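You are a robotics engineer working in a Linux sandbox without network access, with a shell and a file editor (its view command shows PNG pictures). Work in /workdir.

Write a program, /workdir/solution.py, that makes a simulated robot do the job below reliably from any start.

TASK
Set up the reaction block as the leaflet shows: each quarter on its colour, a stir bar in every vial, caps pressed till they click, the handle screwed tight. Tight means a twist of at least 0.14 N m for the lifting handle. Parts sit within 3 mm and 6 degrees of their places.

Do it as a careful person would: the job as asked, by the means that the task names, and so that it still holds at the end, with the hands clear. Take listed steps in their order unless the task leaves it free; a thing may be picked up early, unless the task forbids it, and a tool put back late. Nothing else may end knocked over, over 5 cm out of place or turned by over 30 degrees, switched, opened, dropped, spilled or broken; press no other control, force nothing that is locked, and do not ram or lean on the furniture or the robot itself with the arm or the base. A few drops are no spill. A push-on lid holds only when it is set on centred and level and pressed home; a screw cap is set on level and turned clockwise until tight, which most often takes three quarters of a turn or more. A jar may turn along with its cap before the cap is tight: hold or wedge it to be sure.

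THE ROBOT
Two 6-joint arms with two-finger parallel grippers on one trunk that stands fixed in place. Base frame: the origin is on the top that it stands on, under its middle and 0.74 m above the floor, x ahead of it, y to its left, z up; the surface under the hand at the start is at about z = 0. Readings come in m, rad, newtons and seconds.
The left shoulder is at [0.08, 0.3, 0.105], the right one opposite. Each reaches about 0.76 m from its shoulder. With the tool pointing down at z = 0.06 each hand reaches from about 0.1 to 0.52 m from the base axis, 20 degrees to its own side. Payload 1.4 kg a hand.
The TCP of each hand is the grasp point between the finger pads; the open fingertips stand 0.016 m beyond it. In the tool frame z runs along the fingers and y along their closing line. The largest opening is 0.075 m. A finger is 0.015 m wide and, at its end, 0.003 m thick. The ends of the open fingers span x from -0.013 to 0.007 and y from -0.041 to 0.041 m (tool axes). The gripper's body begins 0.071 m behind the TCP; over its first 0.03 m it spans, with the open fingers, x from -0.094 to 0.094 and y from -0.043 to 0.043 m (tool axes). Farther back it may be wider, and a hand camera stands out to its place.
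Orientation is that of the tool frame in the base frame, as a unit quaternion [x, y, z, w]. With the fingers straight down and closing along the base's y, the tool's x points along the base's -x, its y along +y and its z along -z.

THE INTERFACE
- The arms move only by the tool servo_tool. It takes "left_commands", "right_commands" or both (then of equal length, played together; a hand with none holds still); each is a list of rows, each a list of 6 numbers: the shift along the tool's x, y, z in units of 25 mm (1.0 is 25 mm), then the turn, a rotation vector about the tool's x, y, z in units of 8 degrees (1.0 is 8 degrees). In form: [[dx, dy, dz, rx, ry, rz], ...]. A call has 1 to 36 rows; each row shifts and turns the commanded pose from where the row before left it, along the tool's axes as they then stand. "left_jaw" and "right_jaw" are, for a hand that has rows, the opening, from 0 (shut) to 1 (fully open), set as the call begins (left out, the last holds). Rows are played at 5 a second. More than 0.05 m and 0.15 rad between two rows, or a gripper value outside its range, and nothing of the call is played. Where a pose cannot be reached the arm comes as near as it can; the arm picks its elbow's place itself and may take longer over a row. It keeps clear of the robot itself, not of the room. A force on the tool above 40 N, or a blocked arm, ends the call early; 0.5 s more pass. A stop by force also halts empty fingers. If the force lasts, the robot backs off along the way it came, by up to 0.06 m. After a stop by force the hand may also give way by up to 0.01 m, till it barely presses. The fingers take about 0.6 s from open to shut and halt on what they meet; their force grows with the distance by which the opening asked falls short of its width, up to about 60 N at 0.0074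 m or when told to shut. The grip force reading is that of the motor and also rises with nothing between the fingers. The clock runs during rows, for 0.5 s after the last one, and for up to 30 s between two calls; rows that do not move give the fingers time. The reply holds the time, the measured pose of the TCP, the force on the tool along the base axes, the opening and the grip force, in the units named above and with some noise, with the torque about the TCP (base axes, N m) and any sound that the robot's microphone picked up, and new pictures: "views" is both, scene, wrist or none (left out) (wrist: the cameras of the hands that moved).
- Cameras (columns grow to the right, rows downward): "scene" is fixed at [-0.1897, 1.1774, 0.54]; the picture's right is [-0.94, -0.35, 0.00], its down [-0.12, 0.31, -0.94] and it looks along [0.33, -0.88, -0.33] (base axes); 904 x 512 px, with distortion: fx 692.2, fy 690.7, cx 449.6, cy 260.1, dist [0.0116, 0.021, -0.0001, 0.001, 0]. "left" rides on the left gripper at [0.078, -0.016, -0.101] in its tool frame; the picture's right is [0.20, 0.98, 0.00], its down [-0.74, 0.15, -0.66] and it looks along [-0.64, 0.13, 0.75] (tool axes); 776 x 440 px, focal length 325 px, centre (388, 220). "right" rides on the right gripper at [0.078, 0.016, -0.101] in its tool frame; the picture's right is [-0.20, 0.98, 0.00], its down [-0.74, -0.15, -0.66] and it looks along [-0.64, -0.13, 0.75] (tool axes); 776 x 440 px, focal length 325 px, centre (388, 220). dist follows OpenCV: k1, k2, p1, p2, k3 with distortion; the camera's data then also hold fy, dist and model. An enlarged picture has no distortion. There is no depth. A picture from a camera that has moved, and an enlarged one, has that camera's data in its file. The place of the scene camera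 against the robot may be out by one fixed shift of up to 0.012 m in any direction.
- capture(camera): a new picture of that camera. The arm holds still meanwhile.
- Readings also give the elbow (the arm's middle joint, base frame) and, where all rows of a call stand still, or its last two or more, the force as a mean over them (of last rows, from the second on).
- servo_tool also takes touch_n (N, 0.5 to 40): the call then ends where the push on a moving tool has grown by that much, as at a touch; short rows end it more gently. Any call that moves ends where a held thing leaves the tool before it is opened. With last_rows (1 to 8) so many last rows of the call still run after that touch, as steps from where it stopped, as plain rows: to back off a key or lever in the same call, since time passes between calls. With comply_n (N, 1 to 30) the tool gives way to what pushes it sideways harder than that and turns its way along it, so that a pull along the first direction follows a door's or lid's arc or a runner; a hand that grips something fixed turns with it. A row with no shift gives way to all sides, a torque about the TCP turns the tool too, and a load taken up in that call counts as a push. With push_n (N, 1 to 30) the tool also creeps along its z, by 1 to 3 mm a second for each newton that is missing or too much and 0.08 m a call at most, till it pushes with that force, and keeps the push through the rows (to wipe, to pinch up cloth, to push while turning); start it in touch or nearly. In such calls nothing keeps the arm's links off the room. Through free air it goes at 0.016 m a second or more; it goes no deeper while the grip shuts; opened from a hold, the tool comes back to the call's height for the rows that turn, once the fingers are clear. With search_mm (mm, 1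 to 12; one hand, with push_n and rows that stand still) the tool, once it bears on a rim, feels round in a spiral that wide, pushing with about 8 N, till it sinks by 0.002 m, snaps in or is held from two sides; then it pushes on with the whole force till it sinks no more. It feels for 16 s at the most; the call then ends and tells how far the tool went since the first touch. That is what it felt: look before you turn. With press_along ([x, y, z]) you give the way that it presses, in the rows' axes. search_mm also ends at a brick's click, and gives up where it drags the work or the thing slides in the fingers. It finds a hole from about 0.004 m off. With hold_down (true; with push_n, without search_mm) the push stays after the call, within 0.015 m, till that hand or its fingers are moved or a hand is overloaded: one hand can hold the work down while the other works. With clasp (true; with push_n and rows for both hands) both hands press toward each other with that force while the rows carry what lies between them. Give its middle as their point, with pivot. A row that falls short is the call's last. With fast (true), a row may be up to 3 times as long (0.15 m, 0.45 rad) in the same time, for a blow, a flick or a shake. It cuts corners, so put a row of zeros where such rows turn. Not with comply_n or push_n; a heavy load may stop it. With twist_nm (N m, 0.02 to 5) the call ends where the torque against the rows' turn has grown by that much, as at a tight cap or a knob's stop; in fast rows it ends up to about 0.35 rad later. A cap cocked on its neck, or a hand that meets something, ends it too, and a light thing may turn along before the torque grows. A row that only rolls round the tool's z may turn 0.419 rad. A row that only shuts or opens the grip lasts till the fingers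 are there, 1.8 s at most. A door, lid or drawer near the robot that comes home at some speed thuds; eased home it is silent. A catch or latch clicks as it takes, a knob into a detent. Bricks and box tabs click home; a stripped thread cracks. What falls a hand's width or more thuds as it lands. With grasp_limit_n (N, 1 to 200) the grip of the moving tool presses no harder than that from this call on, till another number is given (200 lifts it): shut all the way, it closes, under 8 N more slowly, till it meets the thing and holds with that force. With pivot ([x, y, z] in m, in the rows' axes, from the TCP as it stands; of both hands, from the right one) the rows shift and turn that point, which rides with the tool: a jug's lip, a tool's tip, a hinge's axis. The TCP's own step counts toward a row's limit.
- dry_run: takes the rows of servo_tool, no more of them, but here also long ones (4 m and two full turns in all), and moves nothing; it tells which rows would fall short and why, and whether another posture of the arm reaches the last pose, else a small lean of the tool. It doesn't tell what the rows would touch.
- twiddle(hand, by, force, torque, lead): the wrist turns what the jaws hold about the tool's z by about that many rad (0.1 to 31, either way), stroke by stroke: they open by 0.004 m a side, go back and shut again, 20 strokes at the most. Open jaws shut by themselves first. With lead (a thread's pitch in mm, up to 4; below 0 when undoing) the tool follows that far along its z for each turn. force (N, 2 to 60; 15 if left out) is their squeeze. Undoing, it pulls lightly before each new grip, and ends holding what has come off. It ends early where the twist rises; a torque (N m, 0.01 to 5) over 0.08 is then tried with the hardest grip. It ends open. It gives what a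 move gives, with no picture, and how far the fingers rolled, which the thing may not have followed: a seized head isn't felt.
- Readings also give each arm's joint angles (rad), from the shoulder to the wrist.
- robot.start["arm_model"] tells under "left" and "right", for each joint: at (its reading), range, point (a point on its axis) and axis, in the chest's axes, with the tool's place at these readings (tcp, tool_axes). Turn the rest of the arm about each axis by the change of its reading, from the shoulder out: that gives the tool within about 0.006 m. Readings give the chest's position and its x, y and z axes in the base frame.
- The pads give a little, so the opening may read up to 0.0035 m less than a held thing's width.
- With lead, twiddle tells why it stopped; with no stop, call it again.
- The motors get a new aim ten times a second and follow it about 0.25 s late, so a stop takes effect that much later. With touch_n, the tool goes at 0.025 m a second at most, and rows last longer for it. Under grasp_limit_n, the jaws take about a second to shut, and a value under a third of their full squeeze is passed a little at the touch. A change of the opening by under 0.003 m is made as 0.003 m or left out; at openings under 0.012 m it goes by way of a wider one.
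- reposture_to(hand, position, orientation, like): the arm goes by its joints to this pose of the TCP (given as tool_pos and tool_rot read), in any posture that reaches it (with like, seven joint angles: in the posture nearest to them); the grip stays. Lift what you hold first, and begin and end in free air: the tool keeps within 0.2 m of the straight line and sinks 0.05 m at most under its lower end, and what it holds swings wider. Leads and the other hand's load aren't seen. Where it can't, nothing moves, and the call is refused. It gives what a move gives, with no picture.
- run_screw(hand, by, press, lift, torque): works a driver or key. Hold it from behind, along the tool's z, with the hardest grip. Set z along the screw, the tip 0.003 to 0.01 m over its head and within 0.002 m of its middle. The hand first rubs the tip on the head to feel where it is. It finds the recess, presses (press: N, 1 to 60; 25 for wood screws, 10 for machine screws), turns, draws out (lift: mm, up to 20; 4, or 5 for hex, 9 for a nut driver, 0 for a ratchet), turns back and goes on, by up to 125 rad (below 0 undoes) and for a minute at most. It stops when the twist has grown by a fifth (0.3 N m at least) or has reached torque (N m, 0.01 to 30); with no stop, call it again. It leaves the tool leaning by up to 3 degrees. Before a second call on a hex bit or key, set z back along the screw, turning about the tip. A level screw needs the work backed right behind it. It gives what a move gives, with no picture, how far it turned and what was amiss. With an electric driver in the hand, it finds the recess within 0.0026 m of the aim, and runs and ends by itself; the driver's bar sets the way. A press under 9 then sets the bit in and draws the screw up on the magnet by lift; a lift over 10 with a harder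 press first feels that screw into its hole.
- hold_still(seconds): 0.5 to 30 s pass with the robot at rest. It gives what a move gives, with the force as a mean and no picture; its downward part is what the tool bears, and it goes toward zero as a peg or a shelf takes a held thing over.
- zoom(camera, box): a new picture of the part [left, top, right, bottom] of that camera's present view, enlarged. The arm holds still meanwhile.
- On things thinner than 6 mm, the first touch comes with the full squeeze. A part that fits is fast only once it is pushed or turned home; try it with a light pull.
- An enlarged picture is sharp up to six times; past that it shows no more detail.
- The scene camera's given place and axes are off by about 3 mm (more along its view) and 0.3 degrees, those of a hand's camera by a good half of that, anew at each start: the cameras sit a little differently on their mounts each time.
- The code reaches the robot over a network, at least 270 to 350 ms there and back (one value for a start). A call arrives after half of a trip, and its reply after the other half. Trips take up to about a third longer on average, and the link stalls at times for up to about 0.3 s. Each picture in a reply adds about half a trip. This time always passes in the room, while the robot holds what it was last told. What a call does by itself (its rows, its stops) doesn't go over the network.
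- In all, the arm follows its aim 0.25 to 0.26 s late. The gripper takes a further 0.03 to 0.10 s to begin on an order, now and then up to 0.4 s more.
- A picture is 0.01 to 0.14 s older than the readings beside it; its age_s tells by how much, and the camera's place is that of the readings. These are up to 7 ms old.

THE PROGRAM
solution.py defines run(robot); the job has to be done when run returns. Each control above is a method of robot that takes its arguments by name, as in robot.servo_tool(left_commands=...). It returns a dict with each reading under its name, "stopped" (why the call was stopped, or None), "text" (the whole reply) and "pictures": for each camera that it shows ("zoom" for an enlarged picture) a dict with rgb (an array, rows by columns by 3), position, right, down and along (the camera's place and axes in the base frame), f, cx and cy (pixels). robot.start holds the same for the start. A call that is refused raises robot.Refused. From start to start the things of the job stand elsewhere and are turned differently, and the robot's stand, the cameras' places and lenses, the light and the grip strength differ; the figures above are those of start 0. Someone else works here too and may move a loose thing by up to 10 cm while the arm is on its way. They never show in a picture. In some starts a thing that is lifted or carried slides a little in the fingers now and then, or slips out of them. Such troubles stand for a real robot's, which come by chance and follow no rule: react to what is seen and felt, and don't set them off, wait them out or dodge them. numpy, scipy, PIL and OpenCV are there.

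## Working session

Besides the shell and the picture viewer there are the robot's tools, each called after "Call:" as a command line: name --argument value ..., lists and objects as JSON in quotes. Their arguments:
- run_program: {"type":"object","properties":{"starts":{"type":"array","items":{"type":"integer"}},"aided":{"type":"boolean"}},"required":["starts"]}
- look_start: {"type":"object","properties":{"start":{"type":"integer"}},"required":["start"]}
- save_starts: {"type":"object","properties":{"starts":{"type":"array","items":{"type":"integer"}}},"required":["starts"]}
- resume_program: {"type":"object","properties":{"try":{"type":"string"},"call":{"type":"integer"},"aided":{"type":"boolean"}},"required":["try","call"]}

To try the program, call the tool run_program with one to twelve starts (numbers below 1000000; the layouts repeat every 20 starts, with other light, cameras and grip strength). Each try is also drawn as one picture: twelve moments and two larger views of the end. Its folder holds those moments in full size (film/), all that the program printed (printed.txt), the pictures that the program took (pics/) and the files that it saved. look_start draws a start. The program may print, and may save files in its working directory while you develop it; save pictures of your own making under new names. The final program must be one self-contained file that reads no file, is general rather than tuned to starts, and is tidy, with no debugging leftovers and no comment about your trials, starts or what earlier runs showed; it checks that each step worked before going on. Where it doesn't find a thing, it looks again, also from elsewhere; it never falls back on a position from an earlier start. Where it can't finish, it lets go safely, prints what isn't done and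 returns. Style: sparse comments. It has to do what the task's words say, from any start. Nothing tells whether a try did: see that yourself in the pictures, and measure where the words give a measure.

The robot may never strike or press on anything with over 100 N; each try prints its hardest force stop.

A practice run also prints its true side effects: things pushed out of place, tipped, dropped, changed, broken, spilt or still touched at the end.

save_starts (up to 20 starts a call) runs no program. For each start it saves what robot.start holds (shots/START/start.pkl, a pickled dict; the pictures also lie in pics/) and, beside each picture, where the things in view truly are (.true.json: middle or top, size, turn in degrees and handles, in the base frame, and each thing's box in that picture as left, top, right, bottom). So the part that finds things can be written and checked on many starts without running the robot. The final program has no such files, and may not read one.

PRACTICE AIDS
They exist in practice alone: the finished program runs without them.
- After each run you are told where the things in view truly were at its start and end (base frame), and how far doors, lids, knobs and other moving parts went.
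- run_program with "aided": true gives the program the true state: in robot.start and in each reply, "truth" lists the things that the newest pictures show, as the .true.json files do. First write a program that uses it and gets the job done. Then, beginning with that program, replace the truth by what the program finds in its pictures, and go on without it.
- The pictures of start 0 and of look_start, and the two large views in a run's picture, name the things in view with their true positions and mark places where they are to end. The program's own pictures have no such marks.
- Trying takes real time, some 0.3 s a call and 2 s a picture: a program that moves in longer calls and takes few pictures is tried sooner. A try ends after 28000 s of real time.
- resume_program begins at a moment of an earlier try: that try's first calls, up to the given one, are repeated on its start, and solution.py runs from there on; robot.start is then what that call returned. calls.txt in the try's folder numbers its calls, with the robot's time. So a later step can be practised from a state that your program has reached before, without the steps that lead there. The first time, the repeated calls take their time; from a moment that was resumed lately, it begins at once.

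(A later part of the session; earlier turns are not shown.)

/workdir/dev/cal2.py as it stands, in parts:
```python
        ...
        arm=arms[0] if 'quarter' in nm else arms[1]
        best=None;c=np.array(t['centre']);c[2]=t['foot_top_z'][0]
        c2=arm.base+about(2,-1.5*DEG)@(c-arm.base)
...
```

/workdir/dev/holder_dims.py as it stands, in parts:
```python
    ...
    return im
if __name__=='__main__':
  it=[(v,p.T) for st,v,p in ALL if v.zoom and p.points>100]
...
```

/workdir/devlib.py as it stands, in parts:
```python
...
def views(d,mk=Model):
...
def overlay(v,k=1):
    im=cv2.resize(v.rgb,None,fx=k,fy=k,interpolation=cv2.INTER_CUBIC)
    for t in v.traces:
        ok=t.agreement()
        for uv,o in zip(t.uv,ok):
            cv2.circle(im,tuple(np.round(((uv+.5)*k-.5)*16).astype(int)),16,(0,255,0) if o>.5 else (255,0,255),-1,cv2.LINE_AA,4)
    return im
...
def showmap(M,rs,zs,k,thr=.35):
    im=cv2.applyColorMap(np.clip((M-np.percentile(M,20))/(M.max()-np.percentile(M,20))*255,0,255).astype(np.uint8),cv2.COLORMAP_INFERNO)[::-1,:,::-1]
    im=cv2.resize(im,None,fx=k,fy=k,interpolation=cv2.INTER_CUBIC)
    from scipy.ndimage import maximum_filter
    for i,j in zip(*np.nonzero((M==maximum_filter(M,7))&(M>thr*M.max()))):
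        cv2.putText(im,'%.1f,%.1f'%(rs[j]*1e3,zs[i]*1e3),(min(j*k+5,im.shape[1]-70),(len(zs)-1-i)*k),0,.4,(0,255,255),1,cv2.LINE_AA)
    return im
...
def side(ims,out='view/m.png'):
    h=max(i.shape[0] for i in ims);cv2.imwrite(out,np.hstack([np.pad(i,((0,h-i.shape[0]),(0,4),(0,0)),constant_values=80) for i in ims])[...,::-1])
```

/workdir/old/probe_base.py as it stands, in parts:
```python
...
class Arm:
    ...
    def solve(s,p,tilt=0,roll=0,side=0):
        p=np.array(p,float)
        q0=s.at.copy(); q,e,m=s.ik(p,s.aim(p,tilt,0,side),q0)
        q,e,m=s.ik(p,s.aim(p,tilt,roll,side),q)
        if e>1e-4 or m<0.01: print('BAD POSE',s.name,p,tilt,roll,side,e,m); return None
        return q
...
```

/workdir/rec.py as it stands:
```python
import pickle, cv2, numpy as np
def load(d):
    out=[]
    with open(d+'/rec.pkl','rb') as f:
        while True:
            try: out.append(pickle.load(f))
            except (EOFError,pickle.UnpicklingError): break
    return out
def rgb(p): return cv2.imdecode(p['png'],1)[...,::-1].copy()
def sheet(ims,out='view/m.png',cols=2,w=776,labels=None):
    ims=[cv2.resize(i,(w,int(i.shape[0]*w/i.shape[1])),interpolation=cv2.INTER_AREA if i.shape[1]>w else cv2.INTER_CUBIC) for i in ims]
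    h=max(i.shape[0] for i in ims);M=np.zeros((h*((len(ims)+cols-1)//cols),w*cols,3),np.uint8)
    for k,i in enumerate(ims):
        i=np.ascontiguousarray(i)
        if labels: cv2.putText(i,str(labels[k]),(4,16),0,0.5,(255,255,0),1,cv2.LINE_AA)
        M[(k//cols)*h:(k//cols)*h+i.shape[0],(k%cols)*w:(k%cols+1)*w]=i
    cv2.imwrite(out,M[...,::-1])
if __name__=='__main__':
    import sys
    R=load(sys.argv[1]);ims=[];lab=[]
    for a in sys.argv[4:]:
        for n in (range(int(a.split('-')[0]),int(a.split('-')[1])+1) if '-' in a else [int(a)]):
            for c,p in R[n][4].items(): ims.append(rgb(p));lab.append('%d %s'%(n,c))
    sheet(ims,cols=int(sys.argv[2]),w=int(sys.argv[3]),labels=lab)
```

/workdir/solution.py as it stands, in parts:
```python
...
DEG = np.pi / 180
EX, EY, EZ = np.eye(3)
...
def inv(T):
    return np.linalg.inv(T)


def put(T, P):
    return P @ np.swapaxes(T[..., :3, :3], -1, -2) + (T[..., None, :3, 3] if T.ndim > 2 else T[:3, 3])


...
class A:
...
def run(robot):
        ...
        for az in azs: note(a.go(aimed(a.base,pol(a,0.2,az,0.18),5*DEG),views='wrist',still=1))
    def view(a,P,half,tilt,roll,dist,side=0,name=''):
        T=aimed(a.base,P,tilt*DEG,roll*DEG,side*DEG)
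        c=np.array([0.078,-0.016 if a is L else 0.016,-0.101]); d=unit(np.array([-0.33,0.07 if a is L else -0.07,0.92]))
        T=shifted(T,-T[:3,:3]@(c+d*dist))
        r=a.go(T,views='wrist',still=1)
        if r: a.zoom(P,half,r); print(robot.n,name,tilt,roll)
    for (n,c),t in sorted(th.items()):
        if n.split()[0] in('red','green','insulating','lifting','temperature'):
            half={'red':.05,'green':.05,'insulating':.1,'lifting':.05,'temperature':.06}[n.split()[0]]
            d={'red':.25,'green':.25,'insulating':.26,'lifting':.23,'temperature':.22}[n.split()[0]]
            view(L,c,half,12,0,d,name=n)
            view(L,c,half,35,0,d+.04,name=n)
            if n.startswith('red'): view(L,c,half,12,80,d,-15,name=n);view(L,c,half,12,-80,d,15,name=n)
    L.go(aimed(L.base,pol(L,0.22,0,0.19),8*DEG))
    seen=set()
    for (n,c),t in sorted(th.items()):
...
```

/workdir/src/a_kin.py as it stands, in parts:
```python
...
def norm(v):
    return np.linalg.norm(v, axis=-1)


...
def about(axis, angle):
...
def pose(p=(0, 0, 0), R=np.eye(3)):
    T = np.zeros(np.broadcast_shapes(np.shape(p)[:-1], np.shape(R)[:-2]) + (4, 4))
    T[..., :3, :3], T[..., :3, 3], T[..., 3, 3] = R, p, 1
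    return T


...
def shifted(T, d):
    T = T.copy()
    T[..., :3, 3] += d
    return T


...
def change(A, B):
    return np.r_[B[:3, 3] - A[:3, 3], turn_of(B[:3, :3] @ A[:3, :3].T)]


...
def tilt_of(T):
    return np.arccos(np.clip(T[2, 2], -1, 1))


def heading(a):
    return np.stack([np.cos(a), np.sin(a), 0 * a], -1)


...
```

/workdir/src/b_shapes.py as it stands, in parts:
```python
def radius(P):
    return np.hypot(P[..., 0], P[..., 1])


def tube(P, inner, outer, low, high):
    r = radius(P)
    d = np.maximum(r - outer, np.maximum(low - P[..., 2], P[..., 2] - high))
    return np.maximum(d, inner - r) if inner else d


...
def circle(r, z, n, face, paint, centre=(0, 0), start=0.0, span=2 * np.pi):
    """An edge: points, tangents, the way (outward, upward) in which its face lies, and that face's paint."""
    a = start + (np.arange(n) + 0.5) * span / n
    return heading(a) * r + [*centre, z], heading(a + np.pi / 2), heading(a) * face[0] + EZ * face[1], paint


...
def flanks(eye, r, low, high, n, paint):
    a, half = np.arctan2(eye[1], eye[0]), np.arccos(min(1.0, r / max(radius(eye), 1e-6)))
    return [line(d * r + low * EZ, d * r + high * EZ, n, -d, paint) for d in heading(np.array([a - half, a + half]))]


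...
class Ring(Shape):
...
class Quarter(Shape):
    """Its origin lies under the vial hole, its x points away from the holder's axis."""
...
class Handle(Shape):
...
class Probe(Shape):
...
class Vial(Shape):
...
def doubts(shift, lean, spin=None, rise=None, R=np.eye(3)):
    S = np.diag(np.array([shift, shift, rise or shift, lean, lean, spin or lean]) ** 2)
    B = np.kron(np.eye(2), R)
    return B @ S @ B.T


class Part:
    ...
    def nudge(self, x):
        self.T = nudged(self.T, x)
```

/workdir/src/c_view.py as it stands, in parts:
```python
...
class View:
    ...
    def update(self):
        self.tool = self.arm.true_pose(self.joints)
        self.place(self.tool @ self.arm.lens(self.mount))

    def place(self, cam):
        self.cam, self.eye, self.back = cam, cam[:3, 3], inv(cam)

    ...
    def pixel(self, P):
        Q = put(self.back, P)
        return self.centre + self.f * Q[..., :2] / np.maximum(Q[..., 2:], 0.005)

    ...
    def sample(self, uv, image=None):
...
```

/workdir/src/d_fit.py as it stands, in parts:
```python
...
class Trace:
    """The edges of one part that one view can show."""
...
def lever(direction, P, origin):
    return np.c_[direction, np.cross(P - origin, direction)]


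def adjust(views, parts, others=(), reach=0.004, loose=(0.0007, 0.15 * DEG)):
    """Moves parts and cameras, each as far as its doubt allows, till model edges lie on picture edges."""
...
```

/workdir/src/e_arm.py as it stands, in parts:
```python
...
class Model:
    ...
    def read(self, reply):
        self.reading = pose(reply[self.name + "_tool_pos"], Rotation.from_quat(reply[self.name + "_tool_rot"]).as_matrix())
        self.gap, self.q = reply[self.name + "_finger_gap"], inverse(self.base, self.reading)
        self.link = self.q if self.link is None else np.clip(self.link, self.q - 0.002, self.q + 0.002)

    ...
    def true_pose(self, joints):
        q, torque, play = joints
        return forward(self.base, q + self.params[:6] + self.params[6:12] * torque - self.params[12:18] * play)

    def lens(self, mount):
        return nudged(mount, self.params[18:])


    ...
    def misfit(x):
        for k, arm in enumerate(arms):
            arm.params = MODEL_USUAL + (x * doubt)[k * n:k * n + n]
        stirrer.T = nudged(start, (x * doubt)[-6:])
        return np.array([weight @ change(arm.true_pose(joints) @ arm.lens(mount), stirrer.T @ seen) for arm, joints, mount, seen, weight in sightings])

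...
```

```bash
cd /workdir && cat > dev/common.py <<'E'
import sys;sys.path.insert(0,'/workdir')
from devlib import *
from scipy.optimize import least_squares
C=pickle.load(open('/workdir/dev/cal1.pkl','rb'))
def calibrated(st):
    V,T=views(f'/workdir/runs/006_start{st}');arms=[V[0].arm,V[-1].arm]
    for a,p in zip(arms,C[st][0]): a.params=p
    for v in V.values(): v.update()
    t=[t for t in T if 'stirrer' in t['name']][0];c=np.array(t['centre'])+0.022*heading(np.radians(t['yaw']+90));c[2]=0
    G=C[st][1]@inv(pose(c,about(2,np.radians(t['yaw']+90))))
    return V,T,G
def zooms(V,c,maxd=.4):
    out=[]
    for v in V.values():
        if v.zoom and norm(v.eye-c)<maxd and (abs(v.pixel(c)-v.size/2)<[170,130]).all(): out.append(v)
    return out
def search(sh,T0,vs,yaws=(0,),span=.012,step=.004,reach=.003,doubt=None):
    best=None;res=[]
    for y in yaws:
      for dx in np.arange(-span,span+1e-6,step):
        for dy in np.arange(-span,span+1e-6,step):
            p=Part(sh,shifted(T0@pose(R=about(2,y)),[dx,dy,0]));s=0
            for v in vs:
                t=Trace(v,p)
                if len(t.P): t.search(.002);s+=(t.strength*np.exp(-.5*(t.misfit()[0]/.002)**2)).sum()
            res.append((s,p))
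    res.sort(key=lambda a:-a[0])
    for s,p in res[:4]:
        p.doubt=doubts(.005,.02,.1) if doubt is None else doubt
        for v in vs: v.update()
        adjust(vs,[p],reach=reach,loose=(.001,.2*DEG))
        if best is None or p.match*p.points>best[0].match*best[0].points: best=p,[v.cam for v in vs]
    for v,c in zip(vs,best[1]): v.place(c);v.nudge(np.zeros(6))
    adjust(vs,[best[0]],reach=.001,loose=(.001,.2*DEG))
    return best[0]
E
cat > dev/dims.py <<'E'
from common import *
out={}
for st in (6,11,17,19):
    V,T,G=calibrated(st)
    for t in T:
        nm=t['name'].split()
        sh={'red':Quarter('red'),'green':Quarter('green'),'insulating':Ring(),'lifting':Handle(),'temperature':Probe(),'glass':Vial(),'vial':Cap()}.get(nm[0])
        if sh is None or 'board' in nm or t['tilt']>5: continue
        c=put(G,np.array(t['centre']));vs=zooms(V,c)
        vs=[v for v in vs if 100<sh.bound*2*v.f/norm(v.eye-c)<700]
        if len(vs)<1: continue
        c[2]-=sh.height/2
        p=search(sh,pose(c,about(2,np.radians(t['yaw']+44))),vs,yaws=(0,) if sh.symmetric else (0,np.pi/2,np.pi,-np.pi/2))
        print(st,t['name'],[v.n for v in vs],p.points,round(p.match,2),'z %.1f'%(p.T[2,3]*1e3),t['foot_top_z'],'tilt %.1f'%np.degrees(tilt_of(p.T)))
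        out.setdefault(nm[0],[]).append((st,p.T,[(v.n,v.cam) for v in vs],p.match,[overlay(v) for v in vs]))
pickle.dump(out,open('/workdir/dev/dims.pkl','wb'))
sheet([i for k in out for i in max(out[k],key=lambda e:e[3]*(len(e[4])>1))[4][:2]],cols=3,w=640)
E
cd /workdir && time python3 dev/dims.py
```

```text
6 insulating ring [12, 14] 229 0.69 z -0.4 [-0.002, 0.039] tilt 3.2
6 red quarter block [16, 18, 20, 22, 24, 26] 537 0.69 z 4.6 [0.006, 0.04] tilt 0.4
6 green quarter block [8, 10, 53] 259 0.56 z 5.6 [0.006, 0.04] tilt 0.3
6 glass vial [29] 124 0.66 z 9.6 [0.0, 0.062] tilt 1.5
6 temperature probe [24, 26, 47, 49, 53] 291 0.69 z 3.6 [0.006, 0.106] tilt 1.1
6 vial cap [35] 48 0.94 z -4.3 [0.0, 0.012] tilt 1.2
11 insulating ring [10, 12] 250 0.76 z 2.3 [0.006, 0.034] tilt 0.7
11 red quarter block [14, 16, 18, 20, 24] 458 0.7 z 5.4 [0.006, 0.04] tilt 0.5
11 glass vial [38] 117 0.63 z 14.0 [0.006, 0.068] tilt 2.1
11 glass vial [77, 80] 142 0.78 z 17.0 [0.006, 0.068] tilt 1.3
11 glass vial [27] 124 0.72 z 11.4 [0.0, 0.062] tilt 1.7
11 temperature probe [22, 24, 51] 159 0.74 z 5.0 [0.006, 0.106] tilt 1.2
11 vial cap [31] 48 0.84 z 2.8 [0.006, 0.018] tilt 0.4
11 green quarter block [8] 104 0.51 z 5.1 [0.006, 0.04] tilt 4.2
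17 insulating ring [10, 12] 247 0.69 z -0.6 [-0.001, 0.038] tilt 3.2
17 red quarter block [16, 18, 20, 22, 24] 423 0.75 z 4.6 [0.006, 0.04] tilt 0.2
17 green quarter block [8] 104 0.67 z 6.7 [0.006, 0.04] tilt 0.7
17 glass vial [35, 37] 227 0.67 z 15.8 [0.006, 0.068] tilt 0.5
17 temperature probe [26, 28, 61] 177 0.78 z 4.4 [0.006, 0.106] tilt 1.4
17 vial cap [41] 48 0.89 z 5.2 [0.006, 0.018] tilt 0.3
17 vial cap [85, 88] 92 0.92 z 3.5 [0.006, 0.018] tilt 0.6
17 lifting handle [14, 16] 145 0.57 z 4.8 [0.006, 0.08] tilt 4.3
19 insulating ring [10, 12] 250 0.81 z 4.5 [-0.002, 0.041] tilt 3.6
19 red quarter block [14, 16, 18, 20] 381 0.73 z 5.6 [0.006, 0.04] tilt 0.5
19 green quarter block [8] 93 0.62 z 6.5 [0.006, 0.04] tilt 3.5
19 glass vial [27, 29] 227 0.61 z 4.7 [0.0, 0.062] tilt 1.6
19 temperature probe [22, 24] 123 0.82 z 5.1 [0.006, 0.106] tilt 2.1
19 vial cap [33] 48 0.78 z 2.2 [0.006, 0.018] tilt 0.7
real	0m31.274s
user	0m30.531s
sys	0m0.741s
```

View /workdir/view/m.png

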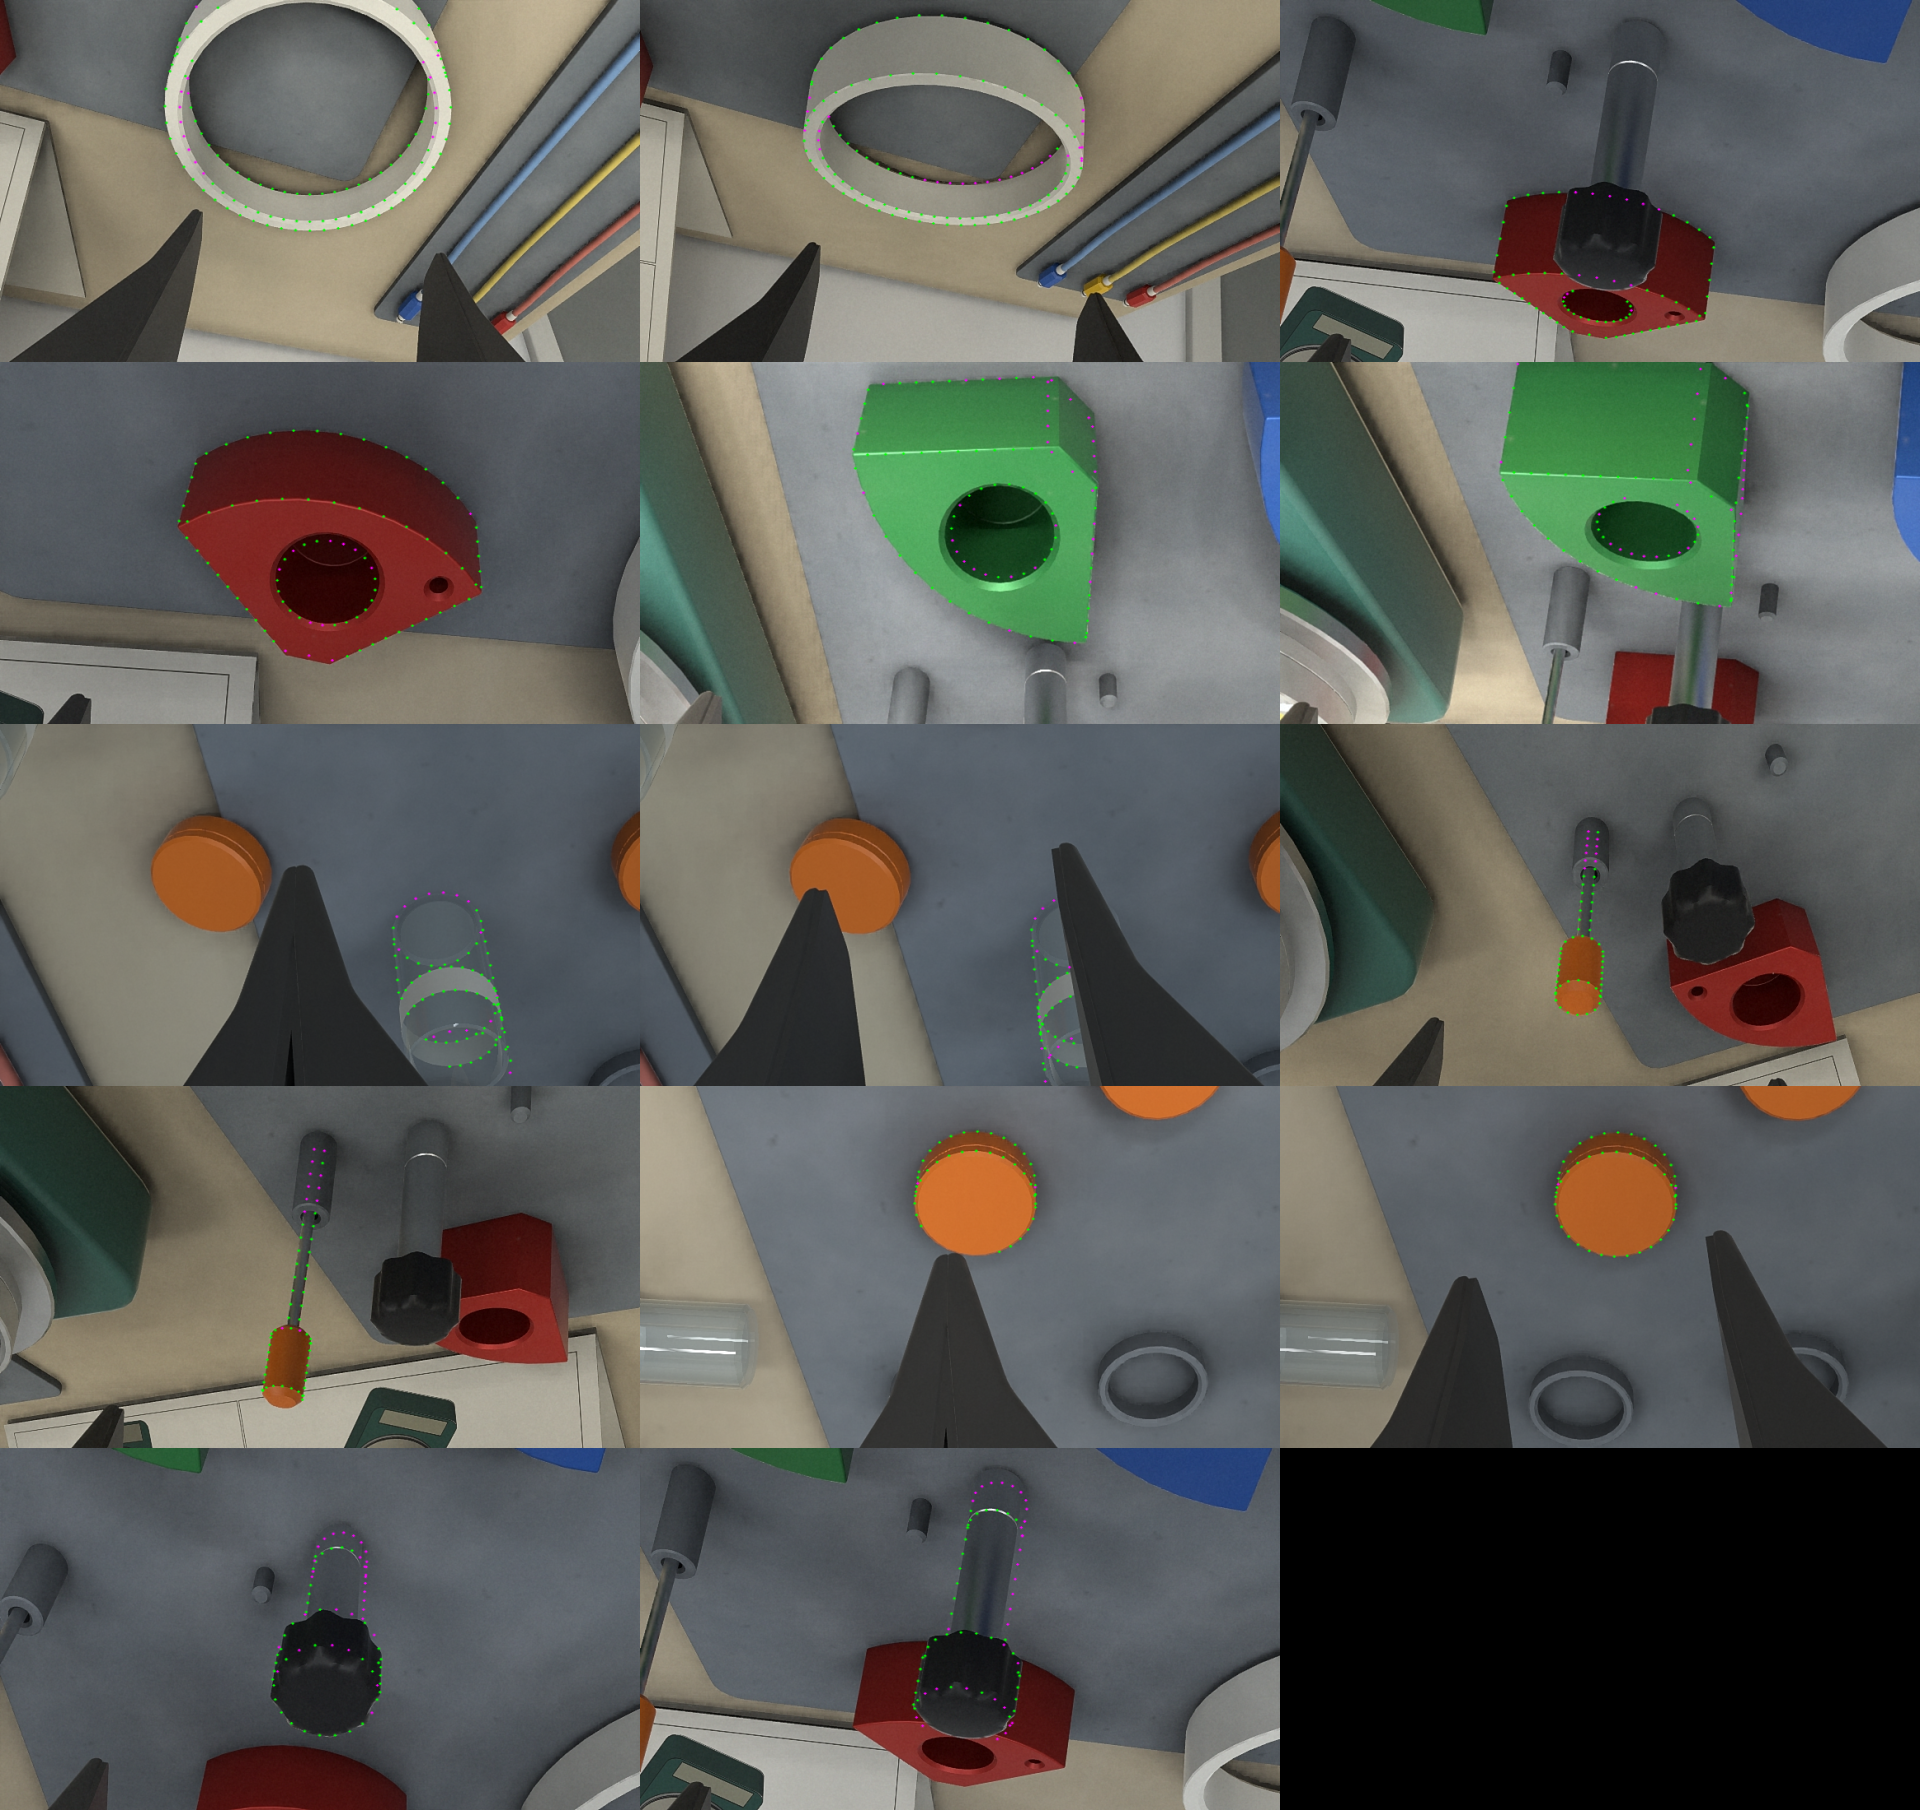

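```bash
cd /workdir && cat > /tmp/z.py <<'E'
import sys;sys.path.insert(0,'/workdir')
from devlib import *
V,T=views('runs/006_start17');W,_=views('runs/006_start19');U,_=views('runs/006_start6')
def crop(v,box,g=1): 
    im=v.rgb[box[1]:box[3],box[0]:box[2]].astype(float);im=(im-im.min())/(im.max()-im.min());im=(im**g*255).astype(np.uint8)
    return cv2.resize(im,None,fx=2,fy=2,interpolation=cv2.INTER_CUBIC)
sheet([crop(V[16],(280,0,520,440),.6),crop(V[35],(330,0,570,440)),crop(V[37],(350,0,590,440)),crop(W[27],(300,0,540,440)),crop(W[29],(300,0,540,440)),crop(U[29],(300,0,540,440)),crop(V[28],(290,0,530,440)),crop(V[41],(330,0,570,440))],cols=4,w=480)
E
python3 /tmp/z.py
```

```text
(no output)
```

View /workdir/view/m.png

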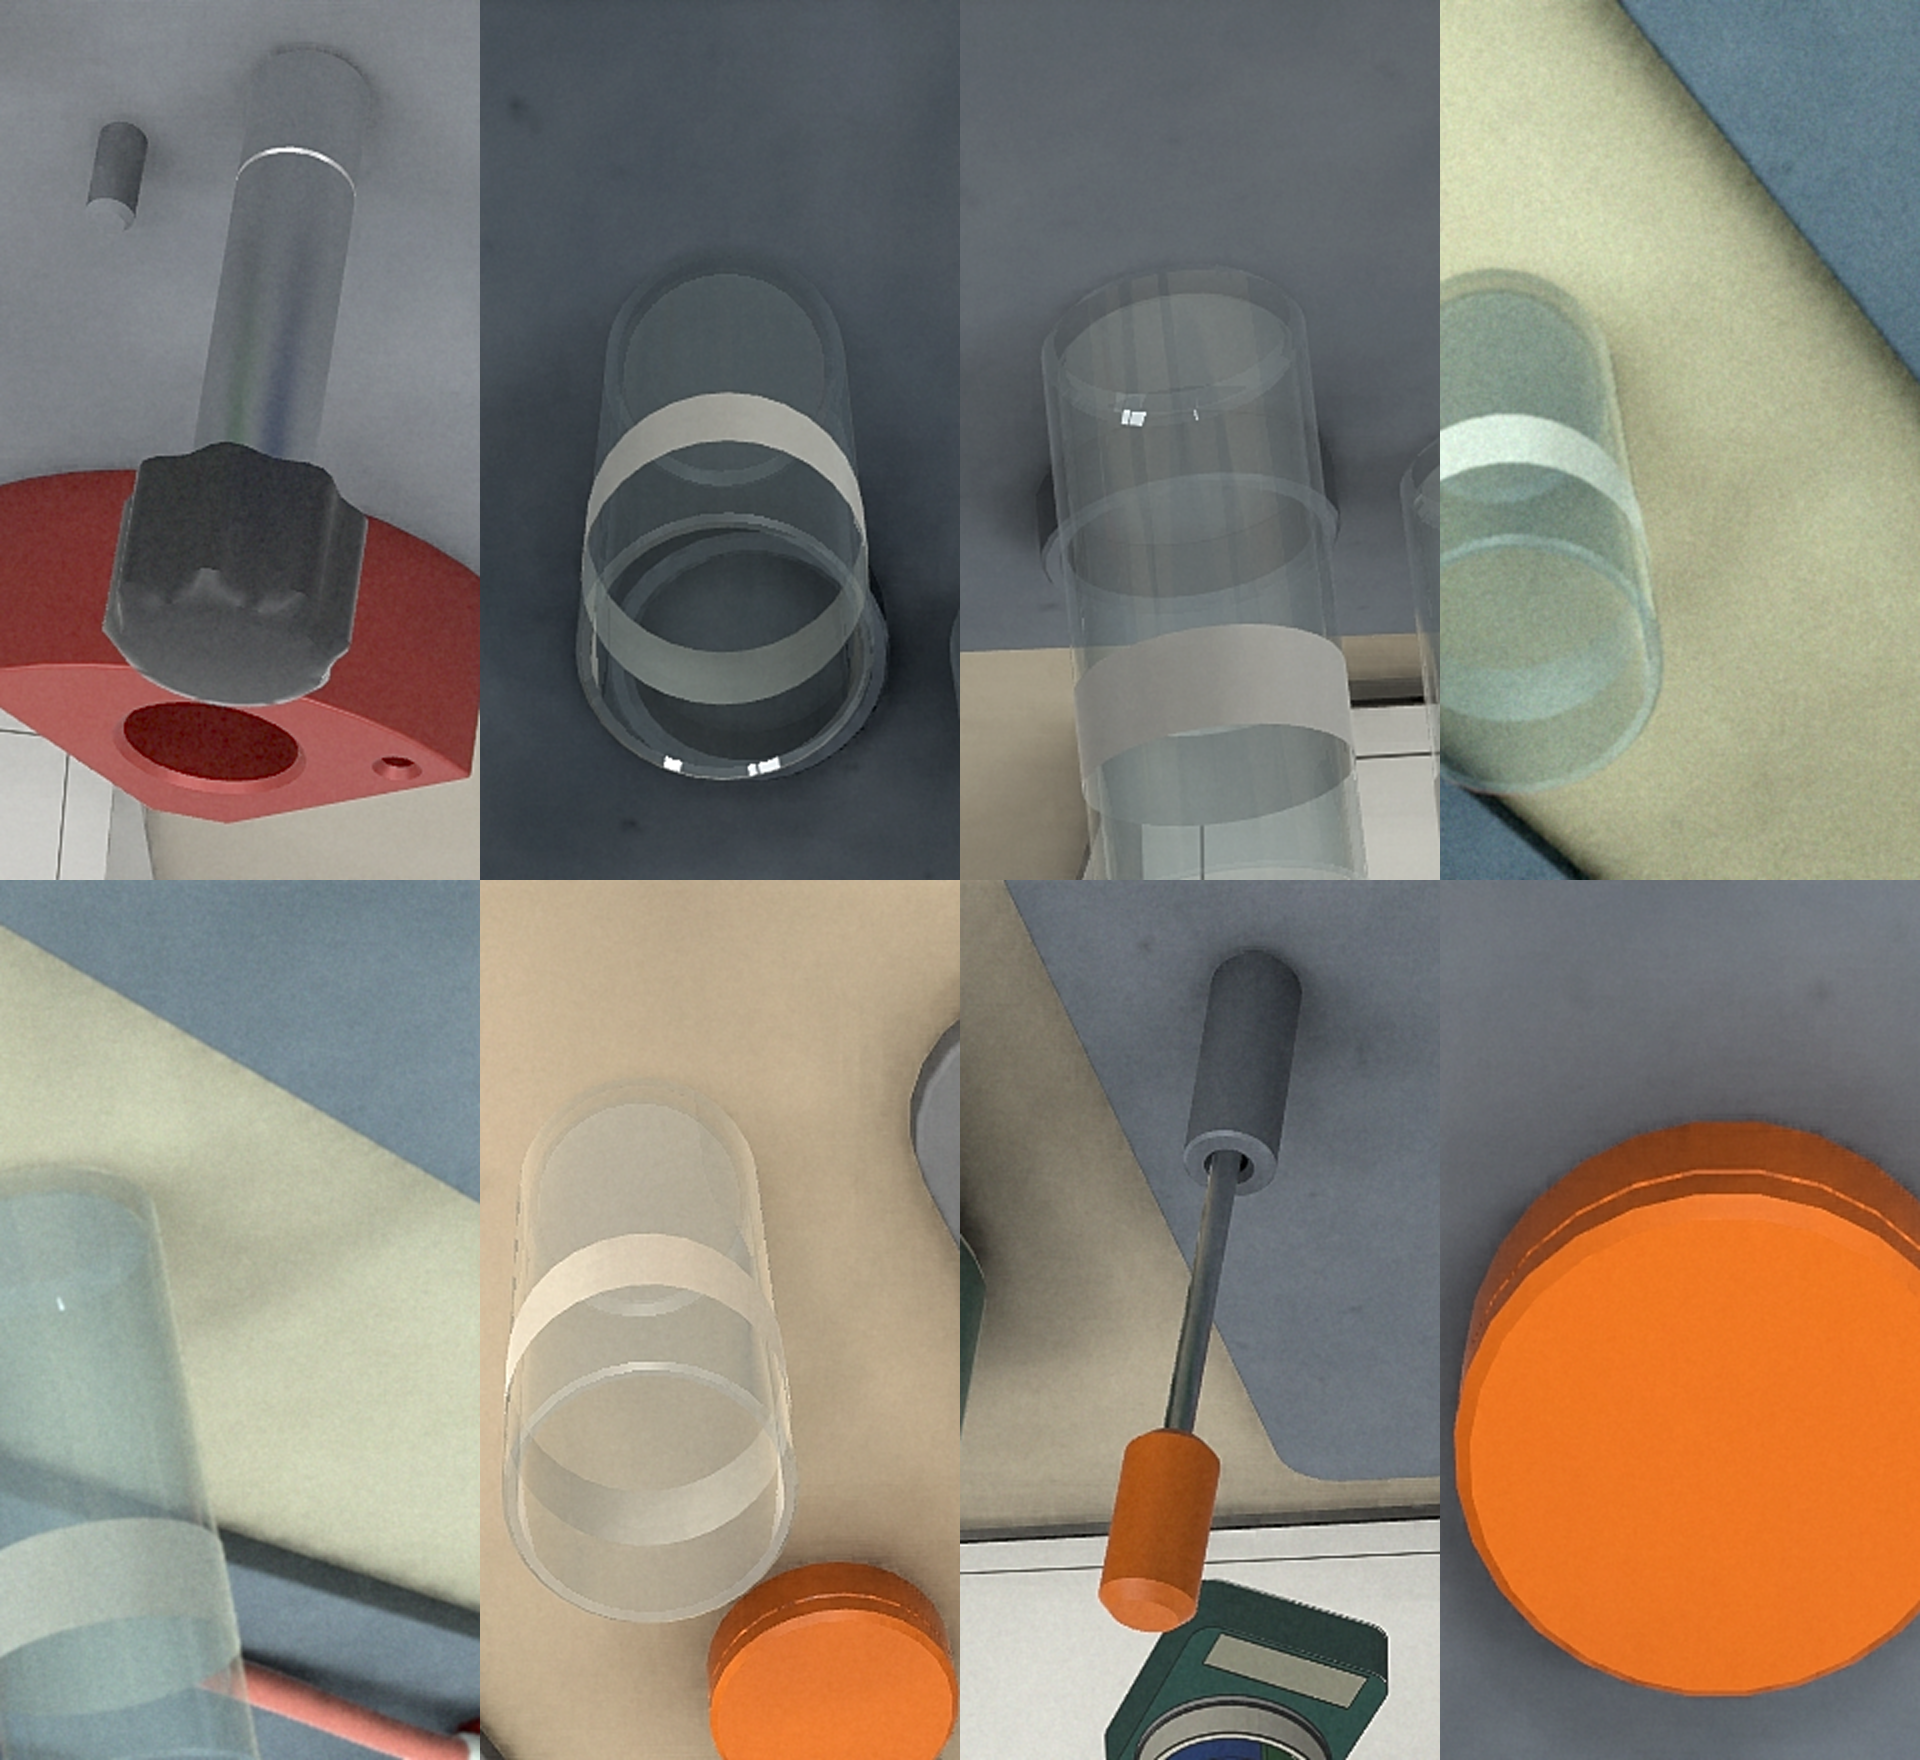

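```bash
cd /workdir && cat > dev/dims2.py <<'E'
from common import *
D=pickle.load(open('/workdir/dev/dims.pkl','rb'));VV={st:calibrated(st) for st in (6,11,17,19)}
def fitdims(sh,keys,names,z0=None,rounds=6,reach=.0015,minv=1,shapes=None):
    inst=[]
    for key in keys:
      for st,T,cams,m,_ in D[key]:
        V=VV[st][0];vs=[V[n] for n,c in cams if n<62]
        if len(vs)<minv: continue
        inst.append([st,Part(shapes[key] if shapes else sh,T),vs])
    get=lambda:np.array([getattr(sh,n) for n in names])
    def setd(d):
        for n,x in zip(names,d): setattr(type(sh),n,x)
    d0=get()
    for it in range(rounds):
        d=get();H=np.eye(len(d))/.003**2;g=-H@(d-d0)
        for st,p,vs in inst:
            for v in vs: v.update()
            p.doubt=doubts(.005,.03,.05);adjust(vs,[p],reach=reach,loose=(.001,.2*DEG))
            n=len(d)+6+6*len(vs);A=np.zeros((n,n));b=np.zeros(n)
            A[len(d):,len(d):]=np.diag(np.r_[[.01]*3,[.03]*3,([.001]*3+[.2*DEG]*3)*len(vs)]**-2.)
            w0=max(.0003,reach*.6**it)
            for k,v in enumerate(vs):
                t=Trace(v,p)
                if not len(t.P): continue
                eye=put(inv(p.T),v.eye);allP=lambda:np.concatenate([e[0] for e in p.shape.edges(eye)])
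                P0=allP();idx=np.array([np.argmin(norm(P0-q)) for q in t.P])
                t.search(w0);e,dr=t.misfit();w=t.strength/(.0003**2)/(1+(e/w0)**2)**2
                J=np.zeros((len(e),n))
                for j in range(len(d)):
                    setd(d+1e-5*np.eye(len(d))[j]);J[:,j]=(((allP()-P0)[idx]/1e-5)@p.T[:3,:3].T*dr).sum(1)
                setd(d);J[:,len(d):len(d)+6]=lever(dr,t.world,p.T[:3,3]);J[:,len(d)+6+6*k:][:,:6]=-lever(dr,t.world,v.eye)
                A+=J.T@(J*w[:,None]);b+=J.T@(w*e)
            m=len(d);S=A[:m,m:]@np.linalg.inv(A[m:,m:]);H+=A[:m,:m]-S@A[m:,:m];g+=b[:m]-S@b[m:]
        setd(d+np.linalg.solve(H,g))
    print(type(sh).__name__,{n:'%.2f+-%.2f'%(x*1e3,s*1e3) for n,x,s in zip(names,get(),np.sqrt(np.diag(np.linalg.inv(H))))})
    print('   ',[(st,round(p.match,2),round(p.T[2,3]*1e3,1)) for st,p,vs in inst])
    return inst
class Q(Quarter):
    pitch=.036;sx=.0095;sy=.027;sr=.0025;hx=0.;ch=.0015;hh=.034;nose=.011;bore=.014
    def edges(s,eye):
        s.socket=np.array([s.sx,s.sy]);s.height=s.hh
        out=Quarter.edges(s,eye)
        out[2]=circle(s.bore,s.hh-s.ch,24,OUTWARD,s.paint,(s.hx,0))
        if s.paint=='red': out[-1]=circle(s.sr,s.hh-s.ch,16,OUTWARD,s.paint,s.socket)
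        return out
    def distance(s,P): return Quarter.distance(s,P)+.0006
if __name__=='__main__':
  ims=[]
  Q.sx=.0105;Q.sy=.0285
  I=fitdims(Q('red'),['red','green'],['arc','flat','nose','bore','ch','hh'],shapes={'red':Q('red'),'green':Q('green')})
  it=[(v,p.T) for st,p,vs in I for v in vs if p.shape.paint=='red']
  M=np.zeros((100,100))
  for v,T in it:
    x,y=np.meshgrid(np.arange(100)*.0002,np.arange(100)*.0002-.038);P=np.stack([x,y,0*x+Q.hh-.0007],-1)
    for sg in (1,): M+=v.sample(v.pixel(put(T,P.reshape(-1,3)))).reshape(100,100,3)[...,0]
  ims.append(showmap(-M+M.max(),np.arange(100)*.0002,np.arange(100)*.0002-.038,4,.7))
  ims.append(rz(it,(.008,.022),(.0,.04),k=4))
  I=fitdims(Ring(),['insulating'],['inner','outer'])
  it=[(v,p.T) for st,p,vs in I for v in vs];ims.append(rz(it,(.06,.08),(-.005,.035),k=4,n=48))
  I=fitdims(Cap(),['vial'],['outer'])
  it=[(v,p.T) for st,p,vs in I for v in vs];ims.append(rz(it,(.01,.022),(-.004,.016),k=6,n=48))
  side(ims)
E
time python3 dev/dims2.py
```

```text
Q {'arc': '59.71+-0.06', 'flat': '1.31+-0.05', 'nose': '8.62+-0.06', 'bore': '14.12+-0.03', 'ch': '1.07+-0.04', 'hh': '32.91+-0.09'}
    [(6, np.float64(0.72), np.float64(6.1)), (11, np.float64(0.76), np.float64(7.2)), (17, np.float64(0.64), np.float64(6.1)), (19, np.float64(0.77), np.float64(7.3)), (6, np.float64(0.71), np.float64(6.4)), (11, np.float64(0.62), np.float64(6.3)), (17, np.float64(0.79), np.float64(8.5)), (19, np.float64(0.68), np.float64(5.7))]
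Ring {'inner': '72.11+-0.21', 'outer': '80.94+-0.27'}
    [(6, np.float64(0.55), np.float64(-13.5)), (11, np.float64(0.59), np.float64(-11.2)), (17, np.float64(0.59), np.float64(-14.3)), (19, np.float64(0.56), np.float64(-10.8))]
Cap {'outer': '17.53+-0.32'}
    [(6, np.float64(0.94), np.float64(-9.1)), (11, np.float64(0.82), np.float64(-2.2)), (17, np.float64(0.87), np.float64(0.6)), (19, np.float64(0.8), np.float64(-2.8))]
real	0m16.018s
user	0m15.185s
sys	0m0.981s
```

View /workdir/view/m.png

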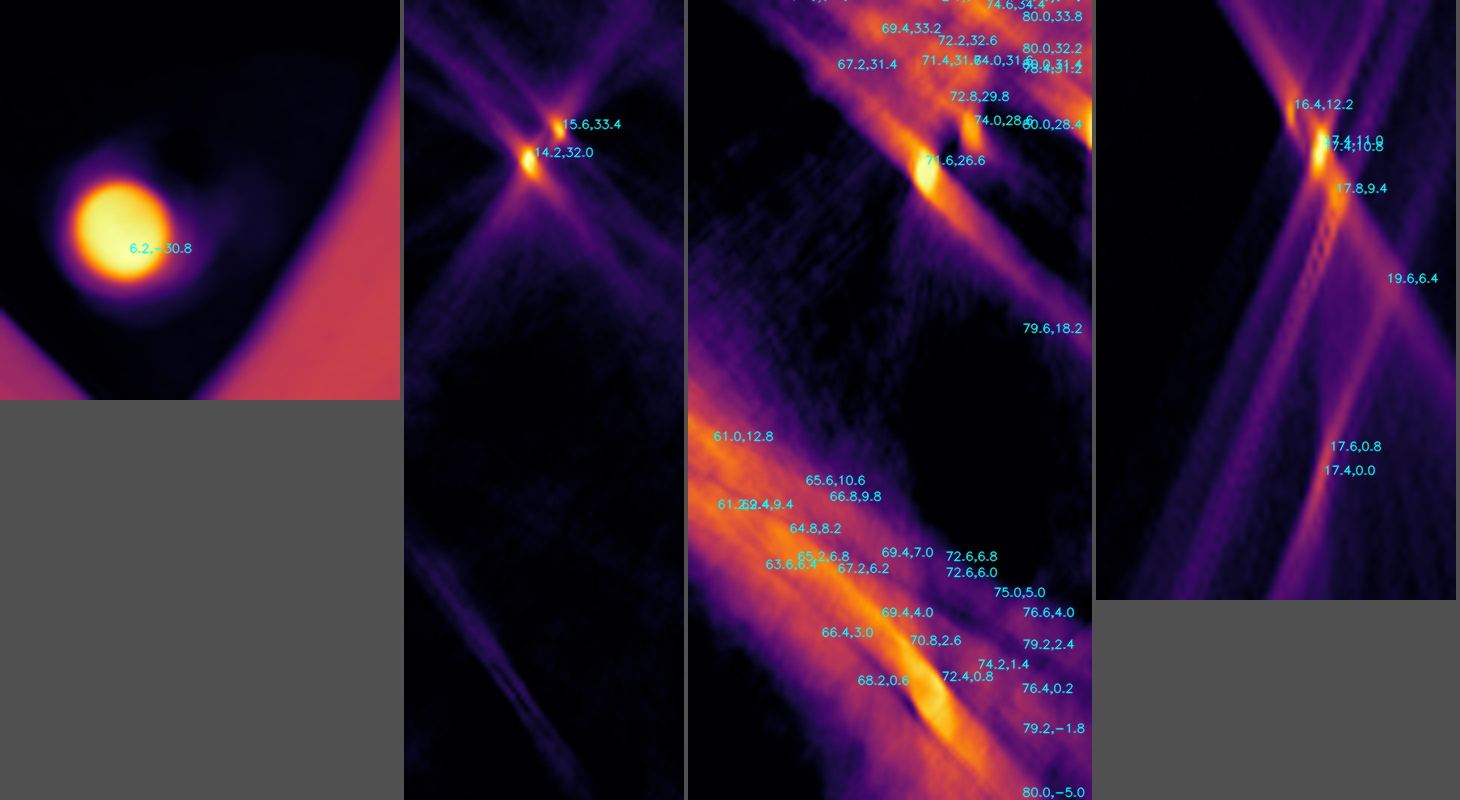

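```bash
cd /workdir && python3 - <<'E'
s=open('dev/dims2.py').read()
s=s.replace("            m=len(d);S=","""            for k,v in enumerate(vs): b[len(d)+6+6*k:][:6]-=change(v.arm.true_pose(v.joints)@v.arm.lens(v.mount),v.cam)/np.repeat([.001,.2*DEG],3)**2
            if zs: A[len(d)+2,len(d)+2]+=1/.0015**2;b[len(d)+2]+=(p.z0-p.T[2,3])/.0015**2
            m=len(d);S=""").replace("z0=None","zs=True").replace("inst.append([st,Part(shapes[key] if shapes else sh,T),vs])","""inst.append([st,Part(shapes[key] if shapes else sh,T),vs]);G=VV[st][2]
        t=min([t for t in VV[st][1] if t['name'].startswith(key) and 'board' not in t['name']],key=lambda t:radius(put(G,np.array(t['centre']))-T[:3,3]));inst[-1][1].z0=t['centre'][2]-sh.height/2""").replace("(st,round(p.match,2),round(p.T[2,3]*1e3,1))","'%d m%.2f dz%.1f'%(st,p.match,(p.T[2,3]-p.z0)*1e3)")
s=s[:s.index('class Q(')]+'''
class Q(Quarter):
    sx=.006;sy=-.03;sr=.0025;hx=0.001;ch=.0013;hh=.0337;nose=.0095;bore=.0143;flat=.002
    def edges(s,eye):
        s.socket=np.array([s.sx,s.sy]);s.height=s.hh
        out=Quarter.edges(s,eye)
        out[2]=circle(s.bore,s.hh-s.ch,24,OUTWARD,s.paint,(s.hx,0))
        if s.paint=='red': out[-1]=circle(s.sr,s.hh-s.ch,16,OUTWARD,s.paint,s.socket)
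        return out
    def distance(s,P):
        return np.maximum(Quarter.distance(s,P),np.minimum(s.bore+.0002-radius(P-EX*s.hx),P[...,2]-.01))+.0004
class R(Ring):
    inner=.067;hh=.028;ch=.002;ib=.067
    def edges(s,eye):
        return [circle(s.outer, s.hh, 48, INWARD, "white"), circle(s.outer, 0, 48, UPWARD, "white"),
                circle(s.ib, 0, 48, UPWARD, "white"), circle(s.inner, s.hh-s.ch, 48, OUTWARD, "white"),circle(s.inner+s.ch, s.hh, 48, OUTWARD, "white")]
    def distance(s,P): return np.maximum(tube(P,s.inner,s.outer,0,s.hh),(P[...,2]-s.hh+s.inner+s.ch-radius(P))*.7)+.0004
class Vi(Vial):
    l0=.044;l1=.052;lr=.013;b=.002;br=.0115;hh=.062;ri=.0118
    def edges(s,eye):
        return [circle(s.lr, s.l0, 36, UPWARD, "label"), circle(s.lr, s.l1, 36, DOWNWARD, "label"),
                circle(s.outer, s.hh, 36, INWARD, "steel"),circle(s.ri, s.hh, 36, OUTWARD, "steel"), circle(s.br, s.b, 36, INWARD, "steel"),*flanks(eye, s.outer, 0, s.height, 14, "steel")]
class Ha(Handle):
    shaft=.007;collar=.013;neck=.054;kr=.013;top=.073;tr=.012;fr=.0135
    def edges(s,eye):
        return [circle(s.tr, s.top, 20, INWARD, "black"), circle(s.kr, s.neck, 30, UPWARD, "black"),
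                circle(s.shaft, 0, 16, UPWARD, "steel"), circle(s.shaft, s.collar, 16, UPWARD, "steel"),
                *flanks(eye, s.fr, s.neck, s.top, 5, "black"), *flanks(eye, s.shaft, 0, s.neck, 14, "steel")]
class Pr(Probe):
    ch=.0015;neck=.076
    def edges(s,eye):
        return [circle(s.outer, s.height - s.ch, 24, INWARD, "orange"),circle(s.outer-s.ch, s.height, 14, INWARD, "orange"), circle(s.outer, s.neck, 24, UPWARD, "orange"),
                *flanks(eye, s.outer, s.neck, s.height, 8, "orange"), *flanks(eye, s.rod, .035, s.neck, 14, "steel")]
if __name__=='__main__':
  ims=[]
  I=fitdims(Q('red'),['red','green'],['arc','flat','nose','bore','ch','hh','hx','sx','sy','sr'],shapes={'red':Q('red'),'green':Q('green')},rounds=8,reach=.001);ims+=[overlay(v) for v in I[2][2][1:4:2]]
  I=fitdims(R(),['insulating'],['inner','outer','hh','ch','ib']);ims+=[overlay(v) for v in I[2][2][:2]]
  I=fitdims(Cap(),['vial'],['outer','height'])
  for e in D['glass']: e[1][2,3]-=.008
  I=fitdims(Vi(),['glass'],['outer','l0','l1','lr','b','br','ri'],reach=.002,rounds=8);ims+=[overlay(v) for e in I for v in e[2]][:6]
  I=fitdims(Ha(),['lifting'],['shaft','collar','neck','kr','tr','fr']);ims+=[overlay(v) for v in I[0][2][:2]]
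  I=fitdims(Pr(),['temperature'],['outer','ch','neck','rod']);ims+=[overlay(v) for v in I[2][2][:2]]
  sheet(ims,cols=3,w=660)
'''
open('dev/dims2.py','w').write(s)
E
time python3 dev/dims2.py
```

```text
Q {'arc': '60.78+-0.21', 'flat': '1.82+-0.16', 'nose': '9.40+-0.23', 'bore': '14.23+-0.03', 'ch': '1.09+-0.04', 'hh': '33.26+-0.09', 'hx': '1.00+-0.23', 'sx': '7.12+-0.24', 'sy': '-29.80+-0.06', 'sr': '2.49+-0.02'}
    ['6 m0.86 dz-1.7', '11 m0.90 dz-0.5', '17 m0.78 dz-1.7', '19 m0.87 dz-0.5', '6 m0.70 dz-0.9', '11 m0.61 dz-1.7', '17 m0.77 dz1.0', '19 m0.65 dz-2.1']
R {'inner': '66.66+-0.23', 'outer': '74.96+-0.26', 'hh': '26.12+-0.13', 'ch': '1.77+-0.04', 'ib': '66.86+-0.23'}
    ['6 m0.85 dz-0.6', '11 m0.87 dz1.2', '17 m0.86 dz-1.0', '19 m0.87 dz1.5']
Cap {'outer': '16.79+-0.10', 'height': '11.47+-0.27'}
    ['6 m0.94 dz-1.4', '11 m0.80 dz-0.2', '17 m0.87 dz2.3', '19 m0.80 dz-0.8']
Vi {'outer': '13.04+-0.07', 'l0': '42.56+-0.18', 'l1': '52.04+-0.17', 'lr': '13.44+-0.08', 'b': '3.71+-0.40', 'br': '11.62+-0.10', 'ri': '13.00+-0.08'}
    ['6 m0.58 dz5.7', '11 m0.50 dz6.3', '11 m0.69 dz3.2', '17 m0.50 dz-3.9', '19 m0.46 dz-6.8']
Ha {'shaft': '7.03+-0.09', 'collar': '12.60+-0.42', 'neck': '55.10+-0.40', 'kr': '12.99+-0.23', 'tr': '11.76+-0.22', 'fr': '13.64+-0.15'}
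    ['17 m0.76 dz-1.3']
Pr {'outer': '6.49+-0.03', 'ch': '2.00+-0.05', 'neck': '76.77+-0.10', 'rod': '1.96+-0.03'}
    ['6 m0.83 dz-1.0', '11 m0.90 dz0.1', '17 m0.91 dz-0.1', '19 m0.92 dz-0.1']
real	0m18.975s
user	0m18.142s
sys	0m0.912s
```

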